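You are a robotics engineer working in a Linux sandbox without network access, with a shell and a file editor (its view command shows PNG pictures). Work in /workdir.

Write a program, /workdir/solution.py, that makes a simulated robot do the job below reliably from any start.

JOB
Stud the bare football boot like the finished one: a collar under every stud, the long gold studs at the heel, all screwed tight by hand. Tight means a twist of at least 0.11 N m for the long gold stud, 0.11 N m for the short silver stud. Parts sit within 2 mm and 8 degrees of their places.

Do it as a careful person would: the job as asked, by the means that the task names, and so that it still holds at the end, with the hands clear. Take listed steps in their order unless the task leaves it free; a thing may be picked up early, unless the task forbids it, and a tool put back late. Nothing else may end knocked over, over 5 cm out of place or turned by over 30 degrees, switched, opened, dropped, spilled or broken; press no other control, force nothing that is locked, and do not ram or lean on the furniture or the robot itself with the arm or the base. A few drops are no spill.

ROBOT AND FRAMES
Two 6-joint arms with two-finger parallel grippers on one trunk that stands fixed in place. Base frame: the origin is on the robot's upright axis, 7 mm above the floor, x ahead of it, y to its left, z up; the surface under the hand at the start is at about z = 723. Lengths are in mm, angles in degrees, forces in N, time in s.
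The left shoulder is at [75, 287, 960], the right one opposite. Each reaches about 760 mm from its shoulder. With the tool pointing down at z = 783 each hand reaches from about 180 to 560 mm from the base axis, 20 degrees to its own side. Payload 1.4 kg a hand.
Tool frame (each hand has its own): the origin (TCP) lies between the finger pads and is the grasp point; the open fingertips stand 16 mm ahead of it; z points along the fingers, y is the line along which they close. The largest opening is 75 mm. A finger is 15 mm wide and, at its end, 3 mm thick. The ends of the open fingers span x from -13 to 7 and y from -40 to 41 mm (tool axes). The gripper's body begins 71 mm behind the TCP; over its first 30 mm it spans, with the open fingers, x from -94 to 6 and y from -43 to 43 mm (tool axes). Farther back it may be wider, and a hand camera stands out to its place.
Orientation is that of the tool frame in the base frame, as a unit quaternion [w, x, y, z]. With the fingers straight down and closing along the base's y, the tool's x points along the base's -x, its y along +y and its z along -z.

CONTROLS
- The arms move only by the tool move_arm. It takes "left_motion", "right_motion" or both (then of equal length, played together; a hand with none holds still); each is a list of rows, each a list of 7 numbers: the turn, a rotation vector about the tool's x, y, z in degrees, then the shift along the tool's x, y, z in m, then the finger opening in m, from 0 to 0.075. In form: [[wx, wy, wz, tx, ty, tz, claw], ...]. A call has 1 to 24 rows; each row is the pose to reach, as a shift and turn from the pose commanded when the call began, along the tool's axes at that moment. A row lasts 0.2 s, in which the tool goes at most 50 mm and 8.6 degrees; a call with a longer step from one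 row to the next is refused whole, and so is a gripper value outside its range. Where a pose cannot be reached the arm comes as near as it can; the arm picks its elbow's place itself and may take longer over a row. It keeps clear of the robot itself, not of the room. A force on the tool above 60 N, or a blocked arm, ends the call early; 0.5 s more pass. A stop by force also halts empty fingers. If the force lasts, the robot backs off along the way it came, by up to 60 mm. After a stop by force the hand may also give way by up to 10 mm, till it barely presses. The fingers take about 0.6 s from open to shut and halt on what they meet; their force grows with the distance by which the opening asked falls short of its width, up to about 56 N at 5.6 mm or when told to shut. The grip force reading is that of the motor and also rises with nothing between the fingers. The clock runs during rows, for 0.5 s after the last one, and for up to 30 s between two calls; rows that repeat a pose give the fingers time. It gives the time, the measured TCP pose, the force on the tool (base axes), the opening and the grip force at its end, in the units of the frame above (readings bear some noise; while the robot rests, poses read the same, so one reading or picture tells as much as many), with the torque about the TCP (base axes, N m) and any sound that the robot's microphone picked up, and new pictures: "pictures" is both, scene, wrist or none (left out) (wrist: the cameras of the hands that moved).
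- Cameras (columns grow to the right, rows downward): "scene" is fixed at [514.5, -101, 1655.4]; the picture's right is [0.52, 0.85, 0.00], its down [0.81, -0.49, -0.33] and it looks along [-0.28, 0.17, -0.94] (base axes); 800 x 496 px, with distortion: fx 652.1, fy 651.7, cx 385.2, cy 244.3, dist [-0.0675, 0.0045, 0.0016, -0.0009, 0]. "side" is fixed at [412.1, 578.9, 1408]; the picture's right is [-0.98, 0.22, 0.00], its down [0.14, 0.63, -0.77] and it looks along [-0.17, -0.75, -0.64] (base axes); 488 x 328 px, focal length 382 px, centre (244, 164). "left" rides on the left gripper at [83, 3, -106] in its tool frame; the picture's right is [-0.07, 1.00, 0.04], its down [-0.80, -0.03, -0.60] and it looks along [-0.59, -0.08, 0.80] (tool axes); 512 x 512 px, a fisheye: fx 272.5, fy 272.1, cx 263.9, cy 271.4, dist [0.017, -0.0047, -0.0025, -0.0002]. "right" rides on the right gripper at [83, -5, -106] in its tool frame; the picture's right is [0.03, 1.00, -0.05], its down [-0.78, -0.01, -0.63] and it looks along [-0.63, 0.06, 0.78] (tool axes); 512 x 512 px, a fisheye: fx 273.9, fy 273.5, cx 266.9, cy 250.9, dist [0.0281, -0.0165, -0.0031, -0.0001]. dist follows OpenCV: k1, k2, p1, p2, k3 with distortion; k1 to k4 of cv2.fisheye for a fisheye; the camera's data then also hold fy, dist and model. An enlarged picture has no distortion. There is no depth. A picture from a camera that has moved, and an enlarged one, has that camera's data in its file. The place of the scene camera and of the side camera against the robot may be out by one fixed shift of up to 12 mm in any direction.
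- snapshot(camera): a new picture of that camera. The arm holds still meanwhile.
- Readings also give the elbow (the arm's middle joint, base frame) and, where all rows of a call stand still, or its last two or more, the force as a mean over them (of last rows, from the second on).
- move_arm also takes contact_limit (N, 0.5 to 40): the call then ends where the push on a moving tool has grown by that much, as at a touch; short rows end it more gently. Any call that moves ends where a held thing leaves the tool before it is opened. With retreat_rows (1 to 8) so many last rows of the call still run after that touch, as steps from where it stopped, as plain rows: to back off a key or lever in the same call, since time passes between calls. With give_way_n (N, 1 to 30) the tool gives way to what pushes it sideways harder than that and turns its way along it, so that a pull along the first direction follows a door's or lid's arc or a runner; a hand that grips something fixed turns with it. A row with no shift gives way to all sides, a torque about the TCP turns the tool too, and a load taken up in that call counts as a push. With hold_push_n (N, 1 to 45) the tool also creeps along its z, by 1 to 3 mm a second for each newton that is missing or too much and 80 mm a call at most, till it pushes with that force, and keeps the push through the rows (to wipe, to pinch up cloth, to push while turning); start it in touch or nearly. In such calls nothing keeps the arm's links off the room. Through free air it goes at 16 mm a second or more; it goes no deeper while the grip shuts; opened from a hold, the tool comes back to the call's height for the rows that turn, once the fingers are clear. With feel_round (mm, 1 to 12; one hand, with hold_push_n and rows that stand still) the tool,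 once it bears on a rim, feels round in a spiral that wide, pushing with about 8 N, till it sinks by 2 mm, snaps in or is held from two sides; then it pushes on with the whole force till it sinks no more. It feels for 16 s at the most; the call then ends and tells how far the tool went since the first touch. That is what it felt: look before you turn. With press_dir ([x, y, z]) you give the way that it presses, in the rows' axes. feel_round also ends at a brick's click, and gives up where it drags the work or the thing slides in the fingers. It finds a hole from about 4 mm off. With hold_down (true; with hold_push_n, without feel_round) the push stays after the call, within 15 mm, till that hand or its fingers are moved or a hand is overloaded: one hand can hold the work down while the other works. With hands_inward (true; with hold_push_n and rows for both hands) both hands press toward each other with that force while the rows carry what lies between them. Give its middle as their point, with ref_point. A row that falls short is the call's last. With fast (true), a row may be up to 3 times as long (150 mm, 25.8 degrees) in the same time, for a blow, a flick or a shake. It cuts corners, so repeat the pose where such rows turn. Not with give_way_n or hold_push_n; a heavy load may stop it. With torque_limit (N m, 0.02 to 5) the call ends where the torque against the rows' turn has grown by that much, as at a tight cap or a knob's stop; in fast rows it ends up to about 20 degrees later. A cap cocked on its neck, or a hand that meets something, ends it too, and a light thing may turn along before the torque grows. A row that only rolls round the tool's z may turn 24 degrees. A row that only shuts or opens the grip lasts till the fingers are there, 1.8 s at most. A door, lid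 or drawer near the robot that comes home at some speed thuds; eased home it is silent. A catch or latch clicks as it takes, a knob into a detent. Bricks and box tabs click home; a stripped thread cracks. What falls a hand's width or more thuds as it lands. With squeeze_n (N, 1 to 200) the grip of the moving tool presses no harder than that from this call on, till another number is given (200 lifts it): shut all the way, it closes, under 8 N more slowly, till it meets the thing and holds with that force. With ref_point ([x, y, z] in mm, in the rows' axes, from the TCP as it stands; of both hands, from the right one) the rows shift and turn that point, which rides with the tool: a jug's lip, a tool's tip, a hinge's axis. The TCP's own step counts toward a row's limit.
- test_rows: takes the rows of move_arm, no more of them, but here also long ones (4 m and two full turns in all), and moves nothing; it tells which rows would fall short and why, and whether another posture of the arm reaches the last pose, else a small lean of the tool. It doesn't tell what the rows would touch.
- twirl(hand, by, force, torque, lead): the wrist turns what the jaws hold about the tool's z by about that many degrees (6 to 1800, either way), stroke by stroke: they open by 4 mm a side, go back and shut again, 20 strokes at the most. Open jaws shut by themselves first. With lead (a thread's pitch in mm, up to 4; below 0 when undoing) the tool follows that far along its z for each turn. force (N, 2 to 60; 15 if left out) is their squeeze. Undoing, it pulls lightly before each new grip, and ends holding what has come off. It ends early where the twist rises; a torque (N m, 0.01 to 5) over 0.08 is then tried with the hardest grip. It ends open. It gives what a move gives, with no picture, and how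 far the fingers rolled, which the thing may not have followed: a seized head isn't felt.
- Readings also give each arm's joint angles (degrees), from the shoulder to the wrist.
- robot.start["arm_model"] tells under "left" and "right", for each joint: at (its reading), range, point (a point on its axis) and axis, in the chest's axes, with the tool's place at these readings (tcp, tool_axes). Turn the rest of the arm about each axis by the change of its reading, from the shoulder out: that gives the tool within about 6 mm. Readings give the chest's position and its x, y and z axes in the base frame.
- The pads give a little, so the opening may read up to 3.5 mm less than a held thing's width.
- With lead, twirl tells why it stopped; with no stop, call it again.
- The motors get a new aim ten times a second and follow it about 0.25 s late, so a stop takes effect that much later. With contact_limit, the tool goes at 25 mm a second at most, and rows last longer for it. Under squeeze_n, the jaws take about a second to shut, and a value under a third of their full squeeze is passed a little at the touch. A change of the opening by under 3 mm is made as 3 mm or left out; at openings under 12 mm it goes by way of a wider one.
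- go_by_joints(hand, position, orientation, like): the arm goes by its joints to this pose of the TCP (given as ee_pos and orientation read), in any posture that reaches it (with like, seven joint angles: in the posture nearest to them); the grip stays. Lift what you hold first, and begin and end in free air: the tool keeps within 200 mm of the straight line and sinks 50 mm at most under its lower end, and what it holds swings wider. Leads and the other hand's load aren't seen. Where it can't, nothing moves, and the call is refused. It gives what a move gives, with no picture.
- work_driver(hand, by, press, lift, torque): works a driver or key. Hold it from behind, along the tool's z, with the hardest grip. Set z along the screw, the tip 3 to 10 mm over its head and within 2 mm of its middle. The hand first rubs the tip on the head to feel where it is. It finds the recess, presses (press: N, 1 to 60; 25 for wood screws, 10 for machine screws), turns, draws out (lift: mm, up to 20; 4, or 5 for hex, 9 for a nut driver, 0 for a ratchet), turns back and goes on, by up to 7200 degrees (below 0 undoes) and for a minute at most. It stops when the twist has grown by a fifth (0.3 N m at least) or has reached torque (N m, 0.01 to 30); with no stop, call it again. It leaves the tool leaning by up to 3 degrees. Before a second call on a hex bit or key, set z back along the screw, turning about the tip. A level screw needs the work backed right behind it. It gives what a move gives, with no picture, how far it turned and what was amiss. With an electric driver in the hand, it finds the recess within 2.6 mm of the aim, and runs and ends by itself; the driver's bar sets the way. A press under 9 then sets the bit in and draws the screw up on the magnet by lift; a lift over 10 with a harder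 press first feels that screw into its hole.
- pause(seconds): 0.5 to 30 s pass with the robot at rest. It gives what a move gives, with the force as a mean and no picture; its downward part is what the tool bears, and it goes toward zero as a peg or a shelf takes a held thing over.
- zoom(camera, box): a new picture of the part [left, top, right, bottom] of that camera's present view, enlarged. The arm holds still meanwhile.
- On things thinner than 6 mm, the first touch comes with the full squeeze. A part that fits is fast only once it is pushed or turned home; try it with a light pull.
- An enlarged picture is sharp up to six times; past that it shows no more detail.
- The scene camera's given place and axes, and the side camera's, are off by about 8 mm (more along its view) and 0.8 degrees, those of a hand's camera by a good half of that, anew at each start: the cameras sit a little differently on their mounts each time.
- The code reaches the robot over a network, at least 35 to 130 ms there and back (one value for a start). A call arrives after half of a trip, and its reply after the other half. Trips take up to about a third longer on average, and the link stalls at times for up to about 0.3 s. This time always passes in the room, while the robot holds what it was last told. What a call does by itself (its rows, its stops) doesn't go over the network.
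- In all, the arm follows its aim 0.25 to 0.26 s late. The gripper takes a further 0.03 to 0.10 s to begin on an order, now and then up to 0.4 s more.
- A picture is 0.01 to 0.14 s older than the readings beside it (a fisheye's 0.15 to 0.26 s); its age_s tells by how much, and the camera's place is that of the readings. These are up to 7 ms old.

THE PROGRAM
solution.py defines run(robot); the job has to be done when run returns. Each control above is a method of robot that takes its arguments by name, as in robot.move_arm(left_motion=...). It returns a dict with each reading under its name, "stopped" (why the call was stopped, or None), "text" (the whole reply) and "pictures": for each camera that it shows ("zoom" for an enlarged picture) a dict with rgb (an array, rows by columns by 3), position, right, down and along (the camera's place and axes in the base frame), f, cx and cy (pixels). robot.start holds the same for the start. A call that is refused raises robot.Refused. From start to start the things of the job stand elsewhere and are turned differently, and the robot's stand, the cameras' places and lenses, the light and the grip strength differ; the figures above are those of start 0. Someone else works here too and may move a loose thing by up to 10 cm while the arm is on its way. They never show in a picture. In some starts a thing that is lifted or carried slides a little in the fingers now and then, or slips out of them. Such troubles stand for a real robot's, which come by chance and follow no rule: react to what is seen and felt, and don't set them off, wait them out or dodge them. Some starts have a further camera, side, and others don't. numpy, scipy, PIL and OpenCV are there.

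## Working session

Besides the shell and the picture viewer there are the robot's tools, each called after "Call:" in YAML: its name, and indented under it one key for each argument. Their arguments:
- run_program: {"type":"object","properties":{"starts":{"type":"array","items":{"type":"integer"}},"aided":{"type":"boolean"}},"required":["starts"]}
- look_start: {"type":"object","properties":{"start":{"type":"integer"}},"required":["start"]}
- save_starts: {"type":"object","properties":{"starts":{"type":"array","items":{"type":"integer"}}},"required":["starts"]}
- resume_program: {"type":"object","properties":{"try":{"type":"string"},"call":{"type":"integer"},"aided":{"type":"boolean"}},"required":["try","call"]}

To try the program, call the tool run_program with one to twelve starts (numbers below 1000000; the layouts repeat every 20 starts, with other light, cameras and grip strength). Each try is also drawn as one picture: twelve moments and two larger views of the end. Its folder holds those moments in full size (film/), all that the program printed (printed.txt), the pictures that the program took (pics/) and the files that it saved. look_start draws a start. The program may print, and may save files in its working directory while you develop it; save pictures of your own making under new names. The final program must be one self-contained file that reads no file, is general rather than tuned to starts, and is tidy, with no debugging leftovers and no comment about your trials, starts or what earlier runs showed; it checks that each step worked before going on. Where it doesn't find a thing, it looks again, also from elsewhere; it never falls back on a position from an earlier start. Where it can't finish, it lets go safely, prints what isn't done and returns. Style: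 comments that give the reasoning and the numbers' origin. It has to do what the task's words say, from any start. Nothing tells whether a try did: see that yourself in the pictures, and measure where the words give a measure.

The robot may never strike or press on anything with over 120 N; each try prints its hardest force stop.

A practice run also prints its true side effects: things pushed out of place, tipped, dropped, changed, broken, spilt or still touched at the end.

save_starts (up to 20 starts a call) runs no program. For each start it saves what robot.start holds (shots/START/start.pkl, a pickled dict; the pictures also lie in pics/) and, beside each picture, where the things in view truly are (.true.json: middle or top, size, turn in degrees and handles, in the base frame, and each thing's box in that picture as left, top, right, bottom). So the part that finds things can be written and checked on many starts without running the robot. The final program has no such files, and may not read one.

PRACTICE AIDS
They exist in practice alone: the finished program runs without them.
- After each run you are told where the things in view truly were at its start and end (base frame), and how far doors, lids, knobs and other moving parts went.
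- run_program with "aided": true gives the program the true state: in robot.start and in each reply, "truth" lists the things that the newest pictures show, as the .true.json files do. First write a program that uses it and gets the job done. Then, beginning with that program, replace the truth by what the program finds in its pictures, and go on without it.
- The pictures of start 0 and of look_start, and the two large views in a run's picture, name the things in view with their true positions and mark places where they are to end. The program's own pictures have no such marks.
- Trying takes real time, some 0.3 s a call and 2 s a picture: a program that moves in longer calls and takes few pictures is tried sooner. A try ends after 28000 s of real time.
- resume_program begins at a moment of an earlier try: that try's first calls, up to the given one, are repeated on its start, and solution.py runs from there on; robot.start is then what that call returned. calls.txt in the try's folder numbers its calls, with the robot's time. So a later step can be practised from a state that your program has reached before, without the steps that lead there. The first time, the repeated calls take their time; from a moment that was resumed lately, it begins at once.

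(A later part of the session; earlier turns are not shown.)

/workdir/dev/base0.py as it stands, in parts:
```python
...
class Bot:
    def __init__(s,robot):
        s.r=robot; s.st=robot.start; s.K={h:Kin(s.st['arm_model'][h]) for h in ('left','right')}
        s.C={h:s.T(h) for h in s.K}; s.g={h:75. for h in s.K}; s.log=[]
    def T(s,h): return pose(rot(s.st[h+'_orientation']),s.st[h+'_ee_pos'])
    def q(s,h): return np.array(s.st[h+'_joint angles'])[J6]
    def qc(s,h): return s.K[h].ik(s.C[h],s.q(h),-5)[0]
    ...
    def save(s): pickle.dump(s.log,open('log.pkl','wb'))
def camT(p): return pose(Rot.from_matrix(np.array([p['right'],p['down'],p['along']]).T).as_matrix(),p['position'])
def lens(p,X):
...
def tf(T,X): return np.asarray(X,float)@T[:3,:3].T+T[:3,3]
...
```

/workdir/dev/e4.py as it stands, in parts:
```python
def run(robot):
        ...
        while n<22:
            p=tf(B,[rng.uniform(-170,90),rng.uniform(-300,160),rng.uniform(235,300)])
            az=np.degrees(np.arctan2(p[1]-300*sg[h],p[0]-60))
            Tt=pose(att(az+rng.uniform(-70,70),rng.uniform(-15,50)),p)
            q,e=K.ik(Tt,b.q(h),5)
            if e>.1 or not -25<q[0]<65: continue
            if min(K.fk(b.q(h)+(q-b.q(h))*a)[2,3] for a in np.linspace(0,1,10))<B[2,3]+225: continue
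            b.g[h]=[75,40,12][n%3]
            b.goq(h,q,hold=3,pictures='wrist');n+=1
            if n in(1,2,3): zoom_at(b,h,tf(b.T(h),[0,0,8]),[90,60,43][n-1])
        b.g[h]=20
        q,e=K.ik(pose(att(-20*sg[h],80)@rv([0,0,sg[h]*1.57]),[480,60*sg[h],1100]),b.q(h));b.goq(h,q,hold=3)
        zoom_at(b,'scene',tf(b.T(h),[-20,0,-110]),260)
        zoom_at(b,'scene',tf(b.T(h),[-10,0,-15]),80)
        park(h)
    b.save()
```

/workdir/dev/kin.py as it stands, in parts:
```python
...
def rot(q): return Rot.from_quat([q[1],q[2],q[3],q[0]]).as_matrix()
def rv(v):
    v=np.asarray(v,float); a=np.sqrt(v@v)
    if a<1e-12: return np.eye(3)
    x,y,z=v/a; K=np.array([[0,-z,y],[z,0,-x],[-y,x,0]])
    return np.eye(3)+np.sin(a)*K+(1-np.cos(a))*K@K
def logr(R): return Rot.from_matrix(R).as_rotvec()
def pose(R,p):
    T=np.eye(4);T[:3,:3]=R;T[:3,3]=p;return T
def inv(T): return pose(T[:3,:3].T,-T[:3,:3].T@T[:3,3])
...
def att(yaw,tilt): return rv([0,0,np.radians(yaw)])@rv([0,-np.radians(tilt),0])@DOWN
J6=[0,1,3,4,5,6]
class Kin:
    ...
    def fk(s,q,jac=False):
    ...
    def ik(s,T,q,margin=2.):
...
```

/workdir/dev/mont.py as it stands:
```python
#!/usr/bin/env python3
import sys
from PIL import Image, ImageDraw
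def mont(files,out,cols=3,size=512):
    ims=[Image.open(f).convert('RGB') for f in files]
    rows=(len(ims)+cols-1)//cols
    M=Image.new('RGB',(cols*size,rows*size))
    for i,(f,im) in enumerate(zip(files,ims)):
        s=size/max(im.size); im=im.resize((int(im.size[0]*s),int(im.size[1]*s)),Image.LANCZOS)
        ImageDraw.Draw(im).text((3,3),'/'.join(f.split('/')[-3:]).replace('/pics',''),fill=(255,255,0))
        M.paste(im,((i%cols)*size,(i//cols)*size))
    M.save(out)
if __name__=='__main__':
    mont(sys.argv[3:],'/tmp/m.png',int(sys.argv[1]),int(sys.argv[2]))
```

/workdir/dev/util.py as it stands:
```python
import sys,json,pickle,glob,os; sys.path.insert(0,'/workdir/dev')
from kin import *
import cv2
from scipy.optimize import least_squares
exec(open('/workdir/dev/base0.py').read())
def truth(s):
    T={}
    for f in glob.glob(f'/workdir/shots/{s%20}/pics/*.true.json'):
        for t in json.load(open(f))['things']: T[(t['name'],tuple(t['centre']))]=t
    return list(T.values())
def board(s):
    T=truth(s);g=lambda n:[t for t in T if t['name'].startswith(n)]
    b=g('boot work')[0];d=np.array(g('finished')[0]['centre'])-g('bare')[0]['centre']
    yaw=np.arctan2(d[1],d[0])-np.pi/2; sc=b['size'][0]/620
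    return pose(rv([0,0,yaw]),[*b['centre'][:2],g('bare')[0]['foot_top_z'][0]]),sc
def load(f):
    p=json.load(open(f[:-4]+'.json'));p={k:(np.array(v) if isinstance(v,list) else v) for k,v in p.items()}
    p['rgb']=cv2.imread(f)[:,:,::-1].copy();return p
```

View /tmp/m.png

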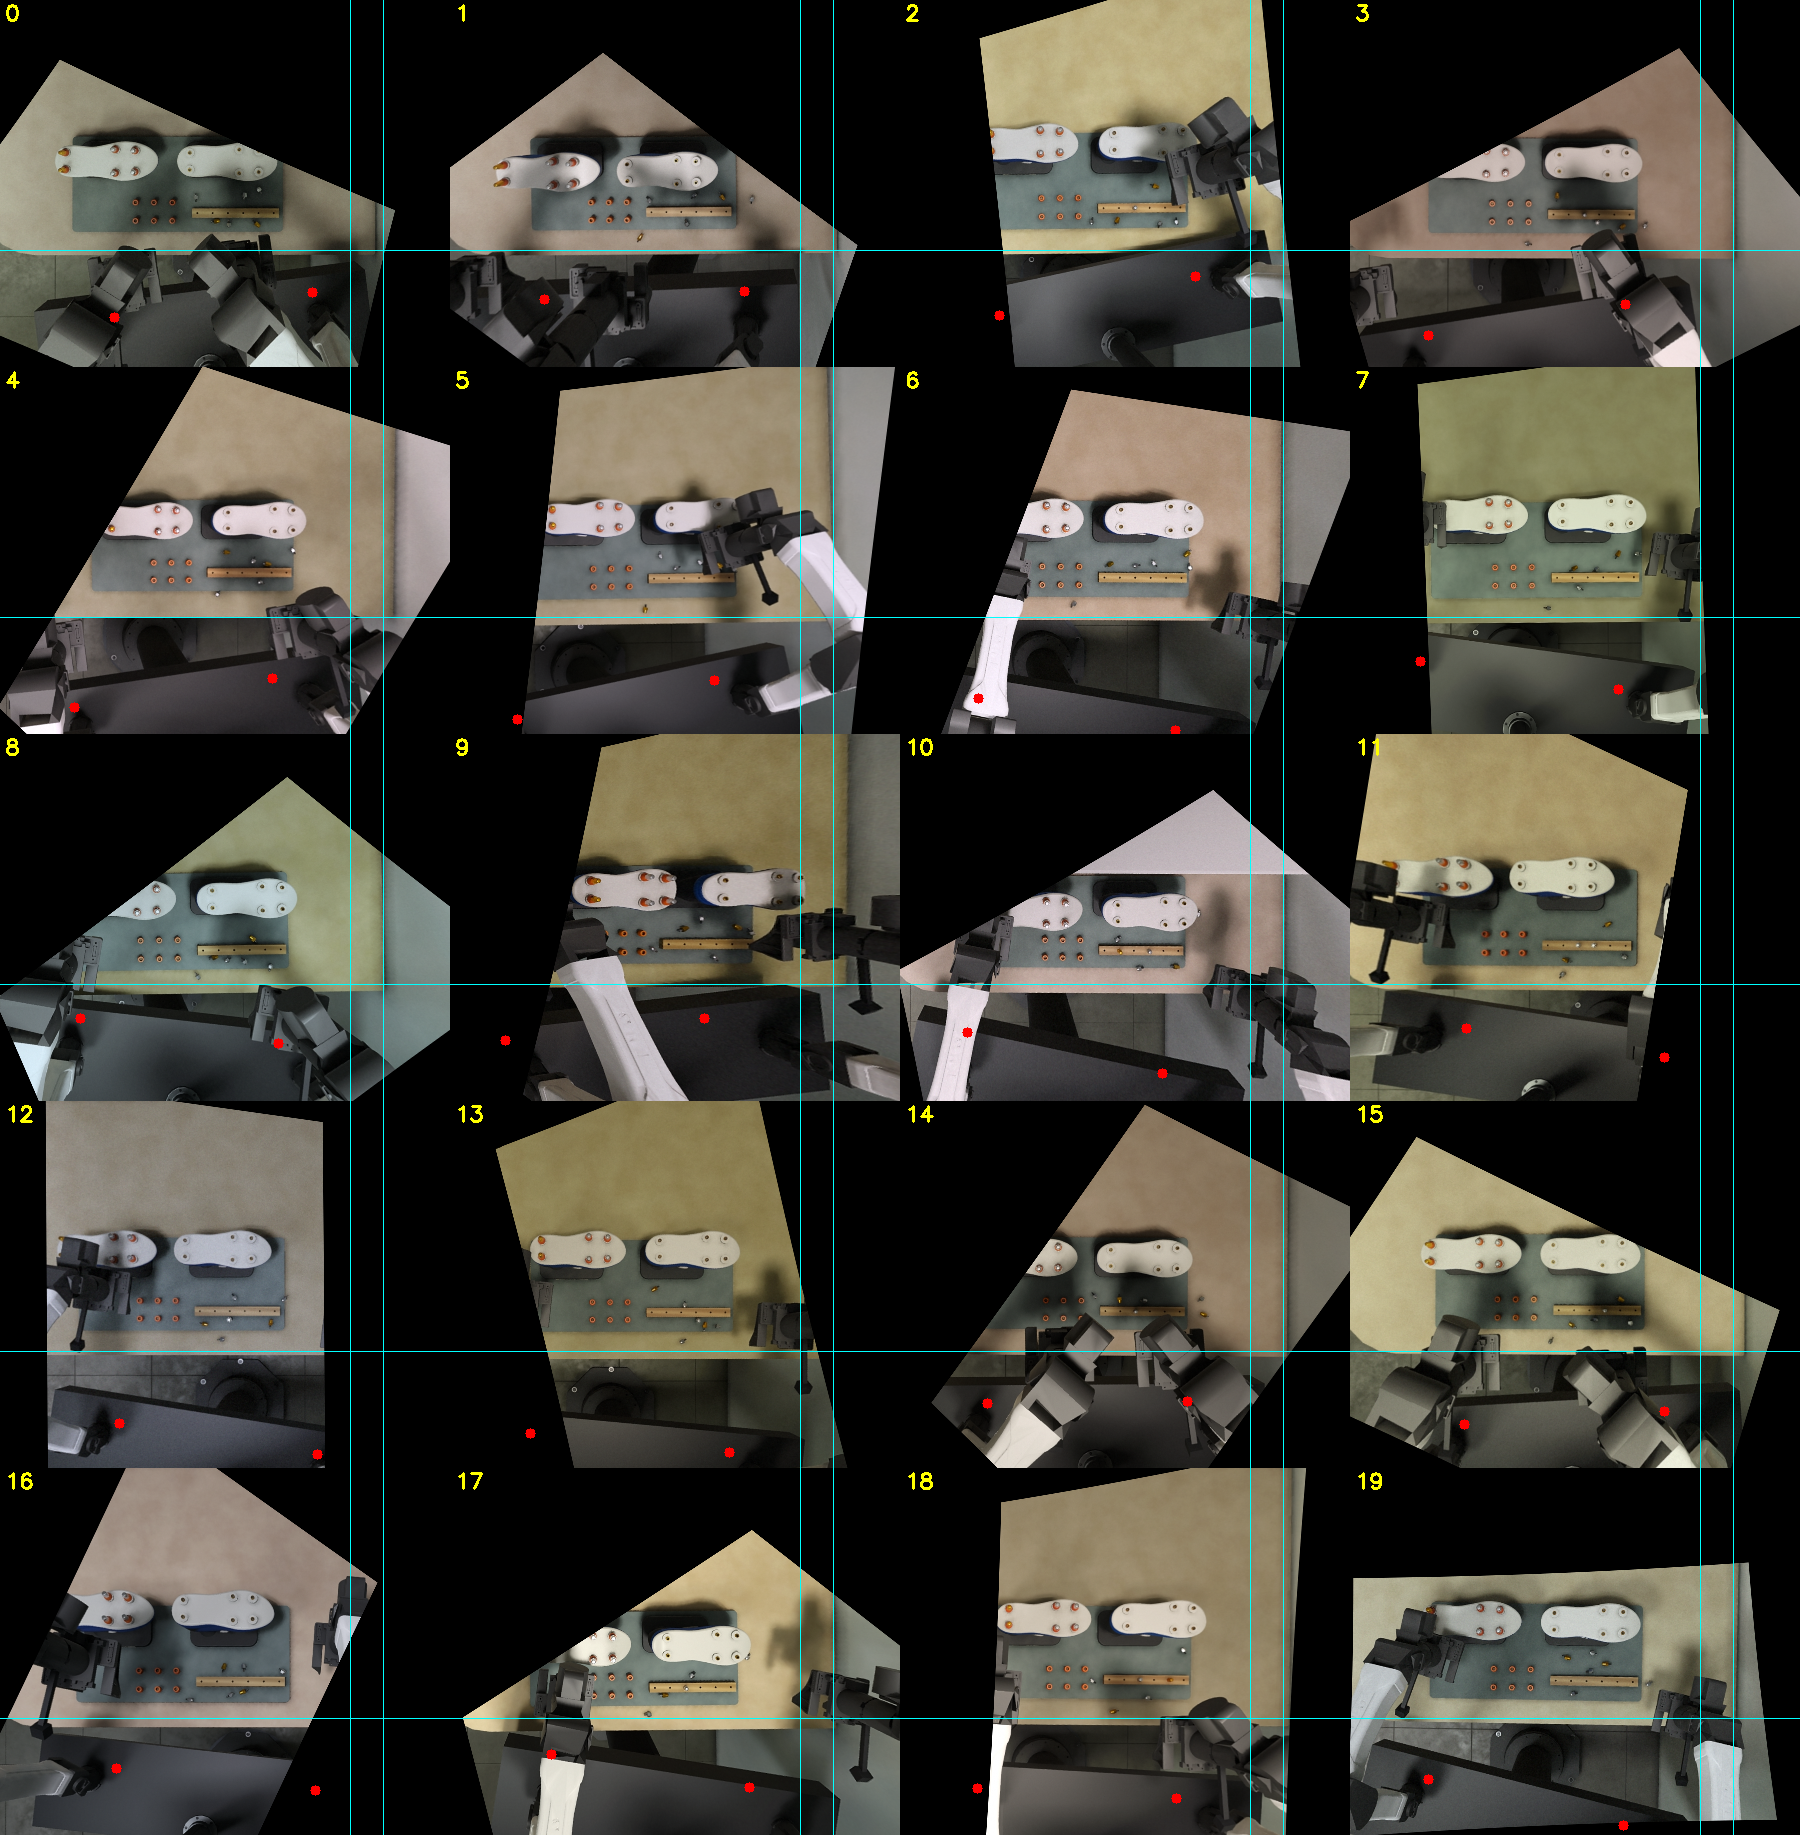

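```bash
cd /workdir
cat > dev/vis0.py <<'E'
from util import *
def lathe(prof,n=24):
    a=np.arange(n)*2*np.pi/n
    return np.vstack([np.c_[r*np.cos(a),r*np.sin(a),np.full(n,z)] for r,z in prof])
def outline(p,T,P,n=40):
    uv=lens(p,tf(T,P)); idx=cv2.convexHull(uv.astype(np.float32),returnPoints=False).ravel(); idx=np.r_[idx,idx[0]]
    seg=np.diff(uv[idx],axis=0);L=np.linalg.norm(seg,axis=1);c=np.r_[0,np.cumsum(L)]
    s=(np.arange(n)+.5)*c[-1]/n;k=np.searchsorted(c,s)-1;a=((s-c[k])/L[k])[:,None]
    N=np.c_[seg[k,1],-seg[k,0]]/L[k,None]
    return uv[idx[k]]*(1-a)+uv[idx[k+1]]*a,N,(idx[k],idx[k+1],a)
def feat(p,kind):
    if kind not in p:
        R,G,B=np.moveaxis(p['rgb'].astype(np.float32),2,0)
        F={'orange':lambda:np.maximum(R-1.2*G,-5),'brass':lambda:np.maximum(.75*R-B,-10),'dark':lambda:-R}[kind]()
        p[kind]=cv2.GaussianBlur(F,(0,0),.7)
    return p[kind]
def samp(F,uv):
    sh=uv.shape[:-1];u=uv.reshape(-1,sh[-1],2).astype(np.float32)
    return cv2.remap(F,u[...,0],u[...,1],cv2.INTER_LINEAR,borderMode=cv2.BORDER_REPLICATE).reshape(sh)
def match(F,U,N,rad):
    size=np.ptp(U,axis=0).min();w=max(1,size/16);st=w
    g=np.arange(-rad,rad+.01,st);S=np.stack(np.meshgrid(g,g),-1).reshape(-1,1,2)
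    sc=np.tanh((samp(F,S+U-N*w)-samp(F,S+U+N*w))/40).mean(1);k=sc.argmax();sh=S[k,0]
    c=U.mean(0);x=np.r_[sh,0];A=np.c_[N,((U-c)*N).sum(1)]
    for it in range(2):
        t=np.arange(-2*w-1,2*w+1.01,.25);V=U+x[:2]+(U-c)*x[2]
        pr=samp(F,V[:,None]+N[:,None]*t[:,None]);g=pr[:,:-6]-pr[:,6:];m=g.max(1,keepdims=True)
        ww=np.maximum(g-.6*m,0)+1e-9;e=(ww*t[3:-3]).sum(1)/ww.sum(1)+A@x;ok=m[:,0]>4
        for j in range(5):
            r=e-A@x;W=ok/(1+(r/(max(.3,w/5)*(3 if j<2 else 1)))**2)
            x=np.linalg.solve(A.T@(A*W[:,None])+1e-3*np.eye(3),A.T@(W*e)+1e-3*x)
    inl=ok&(np.abs(e-A@x)<max(.6,w/4))
    return x,inl,U+N*e[:,None]
GEO=dict(collar=[(8.9,0),(8.9,4.4),(7.6,8.7)],bush=[(4.5,0),(4.5,3.8),(3.9,4.4)],hole=[(2.8,0)])
sock=[(99.5,-223),(46.5,-223),(103,-174),(43,-174),(93.5,-52),(52.5,-52)]
LM=[('collar','orange',(x,y,5.6)) for x in(-104.4,-51) for y in (14.6,68,121.3)]+[('collar','orange',(x,y+305,149)) for x,y in sock]+[('bush','brass',(x,y,149)) for x,y in sock]+[('hole','dark',(-82.5,-57.5-44.6*i,12.6)) for i in range(6)]
def ray(p,uv):
    uv=np.atleast_2d(uv).astype(float);K=np.array([[p['f'],0,p['cx']],[0,p.get('fy',p['f']),p['cy']],[0,0,1]])
    if p.get('model')=='fisheye': u=cv2.fisheye.undistortPoints(uv[:,None],K,np.array(p['dist']))[:,0]
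    else: u=cv2.undistortPoints(uv[:,None],K,np.array(p.get('dist',[0.]*5)))[:,0]
    u=np.c_[u,np.ones(len(u))];return u/np.linalg.norm(u,axis=1)[:,None]
def blobs(p):
    R,G,B=np.moveaxis(cv2.GaussianBlur(p['rgb'].astype(np.float32),(0,0),.8),2,0)
    m=((R+5)/(G+5)>1.5)&(R>1.9*B)&(R>45)
    n,l,st,c=cv2.connectedComponentsWithStats(cv2.morphologyEx(m.astype(np.uint8),cv2.MORPH_CLOSE,np.ones((3,3))))
    return c[1:][(st[1:,4]>12)]
def d6(x): return pose(rv(x[:3]),x[3:6])
E
cat > /tmp/ba.py <<'E'
from vis0 import *
obs=[];views=[]
for s in (0,2,10,16):
    B,sc=board(s);X=np.array([l[2] for l in LM],float)
    for f in sorted(glob.glob(f'runs/006_start{s}/pics/*t.png')):
        p=load(f);T0=inv(camT(p))@B;T0[:3,3]/=sc
        bl=blobs(p)
        if len(bl)<5: continue
        r=ray(p,bl);D=tf(T0,X[:12]+[0,0,4]);D/=np.linalg.norm(D,axis=1)[:,None]
        best=(0,)
        for i in range(12):
            for j in range(len(r)):
                if D[i]@r[j]<np.cos(.17): continue
                R=rv(np.cross(D[i],r[j]))
                for tol in (.06,.03,.025):
                    d=np.linalg.norm((D@R.T)[:,None]-r,axis=2);k=d.argmin(1);ok=d.min(1)<tol
                    if ok.sum()<3: break
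                    R=Rot.align_vectors(r[k[ok]],D[ok])[0].as_matrix()
                else:
                    scv=ok.sum()-d.min(1)[ok].mean()*20
                    if scv>best[0]: best=(scv,R,ok,k)
        if best[0]<5.2: continue
        T=pose(best[1],[0,0,0])@T0
        for rad in (8,3):
            O=[]
            for i,(g,kind,c) in enumerate(LM):
                P=lathe(GEO[g])+c
                if tf(T,c)[2]<30: continue
                U,N,ix=outline(p,T,P,24)
                if U.min()<5 or U.max()>507 or np.ptp(U,axis=0).min()<2.5: continue
                x,inl,E=match(feat(p,kind),U,N,rad)
                if inl.mean()>.66 and abs(x[2])<.25:
                    X3=(P[ix[0]]*(1-ix[2])+P[ix[1]]*ix[2]).mean(0)
                    O.append((i,X3-c,lens(p,tf(T,X3))[0]+x[:2]))
            if len(O)<8: break
            P3=np.array([X[o[0]]+o[1] for o in O]);uv=np.array([o[2] for o in O])
            rs=least_squares(lambda x:(lens(p,tf(d6(x)@T,P3))-uv).ravel(),np.zeros(6),loss='cauchy',f_scale=.7);T=d6(rs.x)@T
        else:
            views.append(dict(s=s,f=f,p={k:v for k,v in p.items() if k not in('rgb','orange','brass','dark')},T=T,T0=T0,O=O))
print(len(views))
def res(X,v,T): return (lens(v['p'],tf(T,np.array([X[o[0]]+o[1] for o in v['O']])))-np.array([o[2] for o in v['O']])).ravel()
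X0=X.copy()
for it in range(8):
    H=np.eye(72)*1e-2;g=(X-X0).ravel()*1e-2;keep=[];allr=[]
    for v in views:
        r=res(X,v,v['T']);w=1/(1+(r/.4)**2);allr+=list(r)
        A=np.array([(res(X,v,d6(e*1e-5)@v['T'])-r)/1e-5 for e in np.eye(6)]).T
        Bm=np.zeros((len(r),72))
        for a in range(3):
            d=(res(X+np.eye(3)[a]*1e-3,v,v['T'])-r)/1e-3
            for n,o in enumerate(v['O']): Bm[2*n:2*n+2,o[0]*3+a]=d[2*n:2*n+2]
        Ai=np.linalg.inv(A.T@(A*w[:,None]));C=A.T@(Bm*w[:,None]);ga=A.T@(w*r)
        H+=Bm.T@(Bm*w[:,None])-C.T@Ai@C;g+=Bm.T@(w*r)-C.T@Ai@ga;keep.append((Ai,C,ga));v['cov']=Ai
    dx=-np.linalg.solve(H,g);X=X+dx.reshape(-1,3)
    for v,(Ai,C,ga) in zip(views,keep): v['T']=d6(-Ai@(ga+C@dx))@v['T']
print(np.median(np.abs(allr)));print(np.c_[X,X-X0])
pickle.dump((views,X),open('/tmp/ba.pkl','wb'))
for v in views:
    if v['s'] in(0,):
        sc=board(v['s'])[1];E=inv(v['T'])@v['T0']; Pt=np.array([0,0,135.])
        print(v['f'][-14:],len(v['O']),np.degrees(logr(E[:3,:3])),(tf(inv(v['T']),Pt)-tf(inv(v['T0']),Pt))*sc)
E
dev/py /tmp/ba.py
```

```text
138
0.055562366123780293
[[-104.64   14.39    6.31   -0.24   -0.21    0.71]
 [-104.58   67.54    6.23   -0.18   -0.46    0.63]
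 [-104.47  120.73    6.11   -0.07   -0.57    0.51]
 [ -51.41   14.28    6.01   -0.41   -0.32    0.41]
 [ -51.33   67.46    6.     -0.33   -0.54    0.4 ]
 [ -51.24  120.71    5.92   -0.24   -0.59    0.32]
 [  99.55   82.84  149.07    0.05    0.84    0.07]
 [  47.11   83.04  149.04    0.61    1.04    0.04]
 [ 102.65  131.24  149.04   -0.35    0.24    0.04]
 [  44.23  131.3   149.17    1.23    0.3     0.17]
 [  94.5   253.24  149.04    1.      0.24    0.04]
 [  52.6   253.25  149.05    0.1     0.25    0.05]
 [  98.81 -221.99  149.02   -0.69    1.01    0.02]
 [  46.53 -221.89  149.11    0.03    1.11    0.11]
 [ 101.8  -173.85  149.03   -1.2     0.15    0.03]
 [  43.8  -173.72  149.04    0.8     0.28    0.04]
 [  93.88  -52.05  149.18    0.38   -0.05    0.18]
 [  52.23  -51.94  149.11   -0.27    0.06    0.11]
 [ -82.42  -58.27   12.      0.08   -0.77   -0.6 ]
 [ -82.45 -102.75   11.96    0.05   -0.65   -0.64]
 [ -82.5  -147.24   11.99    0.     -0.54   -0.61]
 [ -82.51 -191.73   11.87   -0.01   -0.43   -0.73]
 [ -82.6  -236.18   11.96   -0.1    -0.28   -0.64]
 [ -82.73 -280.6    11.94   -0.23   -0.1    -0.66]]
s/000_left.png 13 [0.15 0.1  1.97] [-1.35  6.65 -0.7 ]
/000_right.png 17 [-0.57  1.81  0.23] [-1.34 -0.24  4.33]
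s/013_left.png 13 [-0.76  0.8   1.78] [-1.03  5.42  1.01]
s/020_left.png 9 [-0.98  2.13  1.  ] [ 1.66  2.58 -0.4 ]
s/024_left.png 13 [-0.73  0.86  1.42] [-1.47  5.58 -0.17]
s/026_left.png 10 [0.07 1.35 1.86] [ 3.17  7.81 -1.17]
s/027_left.png 17 [-0.45  1.32  1.09] [ 1.38  8.96 -1.62]
s/029_left.png 10 [-0.11  1.44  1.86] [5.21 3.49 1.16]
s/032_left.png 12 [0.3  0.85 1.78] [ 3.83  8.93 -1.63]
s/033_left.png 16 [-0.53  1.45  1.8 ] [ 3.18  4.21 -0.23]
s/034_left.png 16 [-0.4   1.31  1.13] [ 0.89  8.58 -2.46]
s/037_left.png 14 [-1.15  1.04  1.26] [-0.29  4.08  0.12]
s/040_left.png 11 [-1.04  0.78  0.79] [-1.72  3.18 -0.06]
s/042_left.png 10 [-1.1   0.68  1.3 ] [-1.93  3.56 -0.14]
s/044_left.png 12 [-1.04  0.59  1.24] [-1.67  4.86 -0.08]
s/046_left.png 13 [-0.14  0.67  1.85] [5.46 3.7  1.31]
s/047_left.png 11 [-0.43  0.73  1.11] [-0.05  9.83 -2.05]
s/049_left.png 12 [0.   1.48 1.26] [ 2.76  8.71 -2.33]
s/050_left.png 11 [-0.59  2.28  1.47] [3.08 0.67 1.11]
/058_right.png 13 [-0.15  1.77  0.29] [-4.52 -4.17  4.22]
/061_right.png 18 [-1.12  1.76  0.21] [-0.86 -9.72  2.7 ]
/063_right.png 16 [0.8  1.47 0.64] [-4.13 -3.39  4.01]
/065_right.png 20 [-1.1   1.84  0.81] [-1.87 -7.02  1.55]
/067_right.png 20 [-1.72  1.85  0.81] [-0.58 -6.59  0.08]
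/068_right.png 15 [-1.74  2.22  1.36] [-5.03 -3.12 -3.03]
/069_right.png 15 [0.79 1.41 0.93] [-6.3  -2.83  0.6 ]
/071_right.png 16 [0.01 1.99 1.09] [-5.1  -2.24  1.24]
/072_right.png 13 [-1.53  1.69  0.97] [-1.81 -6.87 -1.03]
/073_right.png 17 [0.03 1.67 1.09] [-6.96 -3.31 -0.15]
/075_right.png 17 [-0.4   1.84  0.6 ] [-3.26 -3.93  3.58]
/076_right.png 16 [-0.88  1.68  0.56] [-1.91 -9.87  0.52]
/077_right.png 18 [-2.17  1.81  0.88] [-1.74 -5.65 -2.64]
/079_right.png 16 [0.13 1.55 0.94] [-5.36 -6.39 -0.08]
/082_right.png 8 [-2.07  1.12  1.08] [  0.   -11.76  -4.75]
/083_right.png 20 [-1.19  1.94  1.39] [-5.98 -2.42 -0.58]
/084_right.png 14 [-1.6   1.52  0.82] [-2.82 -8.02 -2.19]
/086_right.png 15 [0.03 1.77 0.77] [-4.29 -3.93  3.44]
/088_right.png 17 [-0.19  1.71  0.64] [-2.8  -7.17  1.61]
```

```bash
cd /workdir; cp /tmp/ba.py dev/ba.py; cat > /tmp/cal.py <<'E'
from vis0 import *
views,X=pickle.load(open('/tmp/ba.pkl','rb'))
def frames(K,q):
    T=np.eye(4);A=[];P=[];Ts=[]
    for i in range(6):
        A.append(T[:3,:3]@K.ax[i]);P.append(tf(T,K.pt[i]))
        R=rv(K.ax[i]*np.radians(q[i]-K.at[i])); T=T@pose(R,K.pt[i]-R@K.pt[i])
    return np.array(A),np.array(P),T@K.T0
def grav(K,q):
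    A,P,T=frames(K,q)
    ms=[(1,1.47,(P[1]+P[2])/2),(2,.98,(P[2]+P[3])/2),(3,.47,(P[3]+P[4])/2),(4,.4,P[5]),(5,.75,tf(T,[-40,0,-90]))]
    return np.array([sum(m*9.81e-3*np.cross(c-P[j],[0,0,-1])@A[j] for k,m,c in ms if k>=j) for j in range(6)])
for s in (0,2,10,16):
    B,sc=board(s);st=pickle.load(open(f'shots/{s}/start.pkl','rb'));L=pickle.load(open(f'runs/006_start{s}/log.pkl','rb'))
    for h in ('left','right'):
        K=Kin(st['arm_model'][h]);Hc=inv(pose(rot(st[h+'_orientation']),st[h+'_ee_pos']))@camT(st['pictures'][h])
        D=[]
        for v in views:
            if v['s']!=s or h not in v['f'] or '000_' in v['f'] or len(v['O'])<10: continue
            Tr=camT(v['p'])@inv(Hc);LL=[l for l in L if l['h']==h];i=int(np.argmin([np.linalg.norm(l['st'][h+'_ee_pos']-Tr[:3,3]) for l in LL]));l=LL[i]
            q=K.ik(Tr,np.array(l['st'][h+'_joint angles'])[J6],-5)[0]
            Tt=inv(v['T']);Tt[:3,3]*=sc
            D.append((q,grav(K,q),np.tanh((q-np.array(LL[i-1]['st'][h+'_joint angles'])[J6])/.5),B@Tt))
        for name,mask in (('off',[1,1,1,0,0,0]),('sag',[1,1,1,1,0,0]),('play',[1,1,1,1,1,0]),('gplay',[1,1,1,1,0,1]),('all',[1,1,1,1,1,1])):
            sig=np.r_[[.004,.004,.02,10,10,10],[.01,.01,.01,5,5,5],[2]*6,[.001,.2,.2,.6,.6,.6],[.3]*6,[.3]*6,.02];m=np.r_[np.repeat(mask,6),1]
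            def f(x):
                x=x*sig*m;r=[]
                for q,g,d,Tt in D:
                    T=d6(x[:6])@K.fk(q+x[12:18]+x[18:24]*g+x[24:30]*d+x[30:36]*np.tanh(g/[1,.2,.2,.05,.05,.005]))@Hc@d6(x[6:12])
                    T2=Tt.copy();T2[:3,3]=B[:3,3]+(T2[:3,3]-B[:3,3])*(1+x[36])
                    r.append(np.r_[tf(T,[0,0,135])-tf(T2,[0,0,135]),np.degrees(logr(T[:3,:3]@T2[:3,:3].T))*4])
                return np.array(r)
            rs=least_squares(lambda x:np.r_[f(x).ravel(),x*.6],np.zeros(37));r=f(rs.x);x=rs.x*sig
            print(s,h,len(D),name,r.std(0)/[1,1,1,4,4,4],*(('\n     off',x[12:18],'sag',x[18:24],'\n     play',x[24:30],'gplay',x[30:36],'\n     cam',x[9:12],np.degrees(x[6:9]),'base',np.degrees(x[:3]),round(x[36],4)) if name=='all' else ()))
E
dev/py /tmp/cal.py
```

```text
0 left 16 off [0.74 0.71 0.47 0.11 0.24 0.25]
0 left 16 sag [0.59 0.69 0.29 0.12 0.2  0.23]
0 left 16 play [0.64 0.38 0.2  0.07 0.18 0.13]
0 left 16 gplay [0.54 0.56 0.3  0.12 0.2  0.2 ]
0 left 16 all [0.61 0.32 0.2  0.07 0.18 0.12] 
     off [-0.43 -0.12 -1.16  1.87 -0.8   1.55] sag [-0.    0.04  0.06  0.17  0.09  0.  ] 
     play [-0.12  0.01  0.05 -0.05 -0.18 -0.13] gplay [ 0.   -0.   -0.03  0.1   0.12  0.06] 
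     cam [ 4.35  2.36 -0.62] [-0.22  0.12 -0.22] base [ 0.07 -0.28 -0.36] 0.0025
0 right 18 off [0.63 0.71 0.43 0.14 0.16 0.2 ]
0 right 18 sag [0.54 0.7  0.32 0.11 0.11 0.18]
0 right 18 play [0.26 0.33 0.2  0.07 0.08 0.05]
0 right 18 gplay [0.54 0.71 0.32 0.1  0.11 0.18]
0 right 18 all [0.27 0.33 0.2  0.07 0.08 0.05] 
     off [-1.1   0.32 -0.13  1.64 -1.67 -0.9 ] sag [0.   0.03 0.04 0.21 0.15 0.  ] 
     play [-0.16 -0.07 -0.06 -0.07 -0.15 -0.13] gplay [ 0.    0.01 -0.    0.04  0.06  0.03] 
     cam [ 3.38  2.36 -5.16] [-0.15  0.09 -0.15] base [-0.15 -0.63  0.5 ] 0.0019
2 left 10 off [0.59 0.58 0.55 0.12 0.1  0.28]
2 left 10 sag [0.53 0.45 0.47 0.08 0.08 0.27]
2 left 10 play [0.25 0.32 0.35 0.07 0.09 0.08]
2 left 10 gplay [0.53 0.5  0.47 0.09 0.07 0.24]
2 left 10 all [0.26 0.32 0.35 0.07 0.09 0.08] 
     off [ 0.06 -0.7   0.38 -1.5   1.76  0.46] sag [-0.    0.07  0.04  0.3   0.1   0.  ] 
     play [-0.1  -0.05 -0.   -0.04 -0.13 -0.23] gplay [ 0.   -0.02  0.01 -0.03  0.03  0.  ] 
     cam [ 6.48  0.28 -3.32] [-0.34  0.08 -0.25] base [ 0.17 -0.28 -0.  ] 0.0013
2 right 14 off [0.83 0.67 0.86 0.2  0.17 0.2 ]
2 right 14 sag [0.82 0.69 0.74 0.15 0.13 0.18]
2 right 14 play [0.58 0.38 0.65 0.13 0.14 0.1 ]
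2 right 14 gplay [0.81 0.69 0.74 0.15 0.14 0.18]
2 right 14 all [0.58 0.38 0.65 0.13 0.14 0.1 ] 
     off [-0.6   0.46 -0.09  1.36  0.42 -0.67] sag [0.   0.03 0.07 0.33 0.47 0.  ] 
     play [-0.15  0.03 -0.05 -0.07 -0.15 -0.16] gplay [-0.    0.01 -0.    0.03 -0.02  0.13] 
     cam [0.07 1.14 1.8 ] [-0.61  0.22  0.08] base [ 0.05 -0.86  1.  ] -0.0014
10 left 13 off [0.51 0.85 0.82 0.15 0.2  0.21]
10 left 13 sag [0.33 0.86 0.63 0.13 0.13 0.21]
10 left 13 play [0.33 0.64 0.38 0.11 0.08 0.11]
10 left 13 gplay [0.35 0.85 0.62 0.14 0.13 0.21]
10 left 13 all [0.34 0.65 0.38 0.11 0.08 0.11] 
     off [-0.68 -0.21 -0.53  5.26 -0.52  3.66] sag [ 0.    0.04  0.1   0.44 -0.05  0.  ] 
     play [-0.11 -0.11  0.   -0.02 -0.15 -0.13] gplay [ 0.   -0.   -0.01  0.12  0.07 -0.  ] 
     cam [-1.57 -2.84  7.93] [ 0.28 -0.02 -0.35] base [-0.17 -0.11 -0.97] 0.0024
10 right 17 off [0.53 0.84 0.52 0.1  0.15 0.24]
10 right 17 sag [0.47 0.88 0.48 0.1  0.1  0.19]
10 right 17 play [0.43 0.69 0.38 0.06 0.09 0.11]
10 right 17 gplay [0.41 0.75 0.49 0.1  0.12 0.17]
10 right 17 all [0.37 0.58 0.38 0.07 0.1  0.1 ] 
     off [ 0.1  -0.08  0.28  1.77  2.79 -1.62] sag [-0.    0.03 -0.05  0.32  0.13  0.  ] 
     play [-0.1  -0.09 -0.06 -0.07 -0.18 -0.15] gplay [ 0.   -0.    0.01  0.04  0.18  0.08] 
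     cam [ 3.99 -4.17  1.02] [-0.43  0.2  -0.13] base [ 0.15 -0.27  0.74] -0.0007
16 left 9 off [0.45 0.54 0.45 0.22 0.18 0.21]
16 left 9 sag [0.4  0.46 0.44 0.18 0.1  0.2 ]
16 left 9 play [0.24 0.21 0.24 0.11 0.06 0.06]
16 left 9 gplay [0.33 0.42 0.45 0.17 0.1  0.2 ]
16 left 9 all [0.19 0.18 0.25 0.1  0.06 0.06] 
     off [-0.66  0.44  0.28  0.91  0.73 -3.09] sag [ 0.    0.04  0.03  0.26 -0.15  0.  ] 
     play [-0.14 -0.04  0.12 -0.12 -0.2  -0.2 ] gplay [-0.    0.01  0.01  0.08  0.09  0.04] 
     cam [ 1.03 -0.75 -2.79] [-0.46  0.1   0.38] base [ 0.3  -0.56 -0.62] -0.0018
16 right 14 off [0.85 0.61 0.7  0.23 0.15 0.24]
16 right 14 sag [0.9  0.51 0.67 0.17 0.13 0.24]
16 right 14 play [0.51 0.28 0.56 0.16 0.11 0.09]
16 right 14 gplay [0.88 0.5  0.68 0.17 0.12 0.21]
16 right 14 all [0.51 0.3  0.56 0.16 0.11 0.08] 
     off [-0.78  0.03  1.75  1.05 -0.28 -0.76] sag [-0.    0.04 -0.1   0.59  0.2   0.  ] 
     play [-0.16 -0.06 -0.04 -0.04 -0.13 -0.16] gplay [-0.    0.    0.04  0.02  0.06  0.01] 
     cam [2.19 1.84 4.07] [-0.07  0.26  0.06] base [-0.05 -0.52  0.8 ] -0.0019
```

```bash
cd /workdir; cp /tmp/cal.py dev/cal.py
cat > /tmp/f.py <<'E'
from vis0 import *
out=[]
for s,n in ((2,-2),(2,-1),(0,-1)):
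    L=pickle.load(open(f'runs/006_start{s}/log.pkl','rb'));l=L[-2];st=l['st'];T=pose(rot(st['right_orientation']),st['right_ee_pos'])
    p=load(sorted(glob.glob(f'runs/006_start{s}/pics/*zoom.png'))[n]);c=tf(inv(T),p['position']);print(c)
    k,x0,z0,W,H=(2.5,130,-280,700,800) if n==-2 else (7,25,-85,800,800)
    U,V=np.meshgrid(np.arange(W),np.arange(H));P=np.c_[x0-U.ravel()/k,np.full(U.size,np.sign(c[1])*(11 if n==-1 else 0)),z0+V.ravel()/k]
    uv=lens(p,tf(inv(camT(p))@T,P)).astype(np.float32).reshape(H,W,2)
    im=cv2.remap(p['rgb'],uv[...,0],uv[...,1],cv2.INTER_CUBIC);im=(255*(im/255)**.6).astype(np.uint8)
    g=20 if n==-2 else 10
    for x in range(-200,200,g):
        cv2.line(im,(int((x0-x)*k),0),(int((x0-x)*k),H),(0,255,255) if x==0 else (0,110,110));cv2.putText(im,str(x),(int((x0-x)*k),12),0,.4,(255,255,255))
    for z in range(-280,40,g):
        cv2.line(im,(0,int((z-z0)*k)),(W,int((z-z0)*k)),(0,255,255) if z==0 else (0,110,110));cv2.putText(im,str(z),(0,int((z-z0)*k)),0,.4,(255,255,255))
    out.append(im)
cv2.imwrite('/tmp/m.png',np.hstack(out[:2])[:,:,::-1])
E
dev/py /tmp/f.py; cp /tmp/m.png /tmp/m2.png; dev/mont.py 4 400 $(for s in 0 2 10 16; do ls runs/006_start$s/pics/*zoom.png | sed -n '8p;10p;14p'; done)
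```

```text
[-308.32 -587.68 -192.14]
[-308.32 -587.68 -192.14]
[  46.93 -553.58  -96.79]
```

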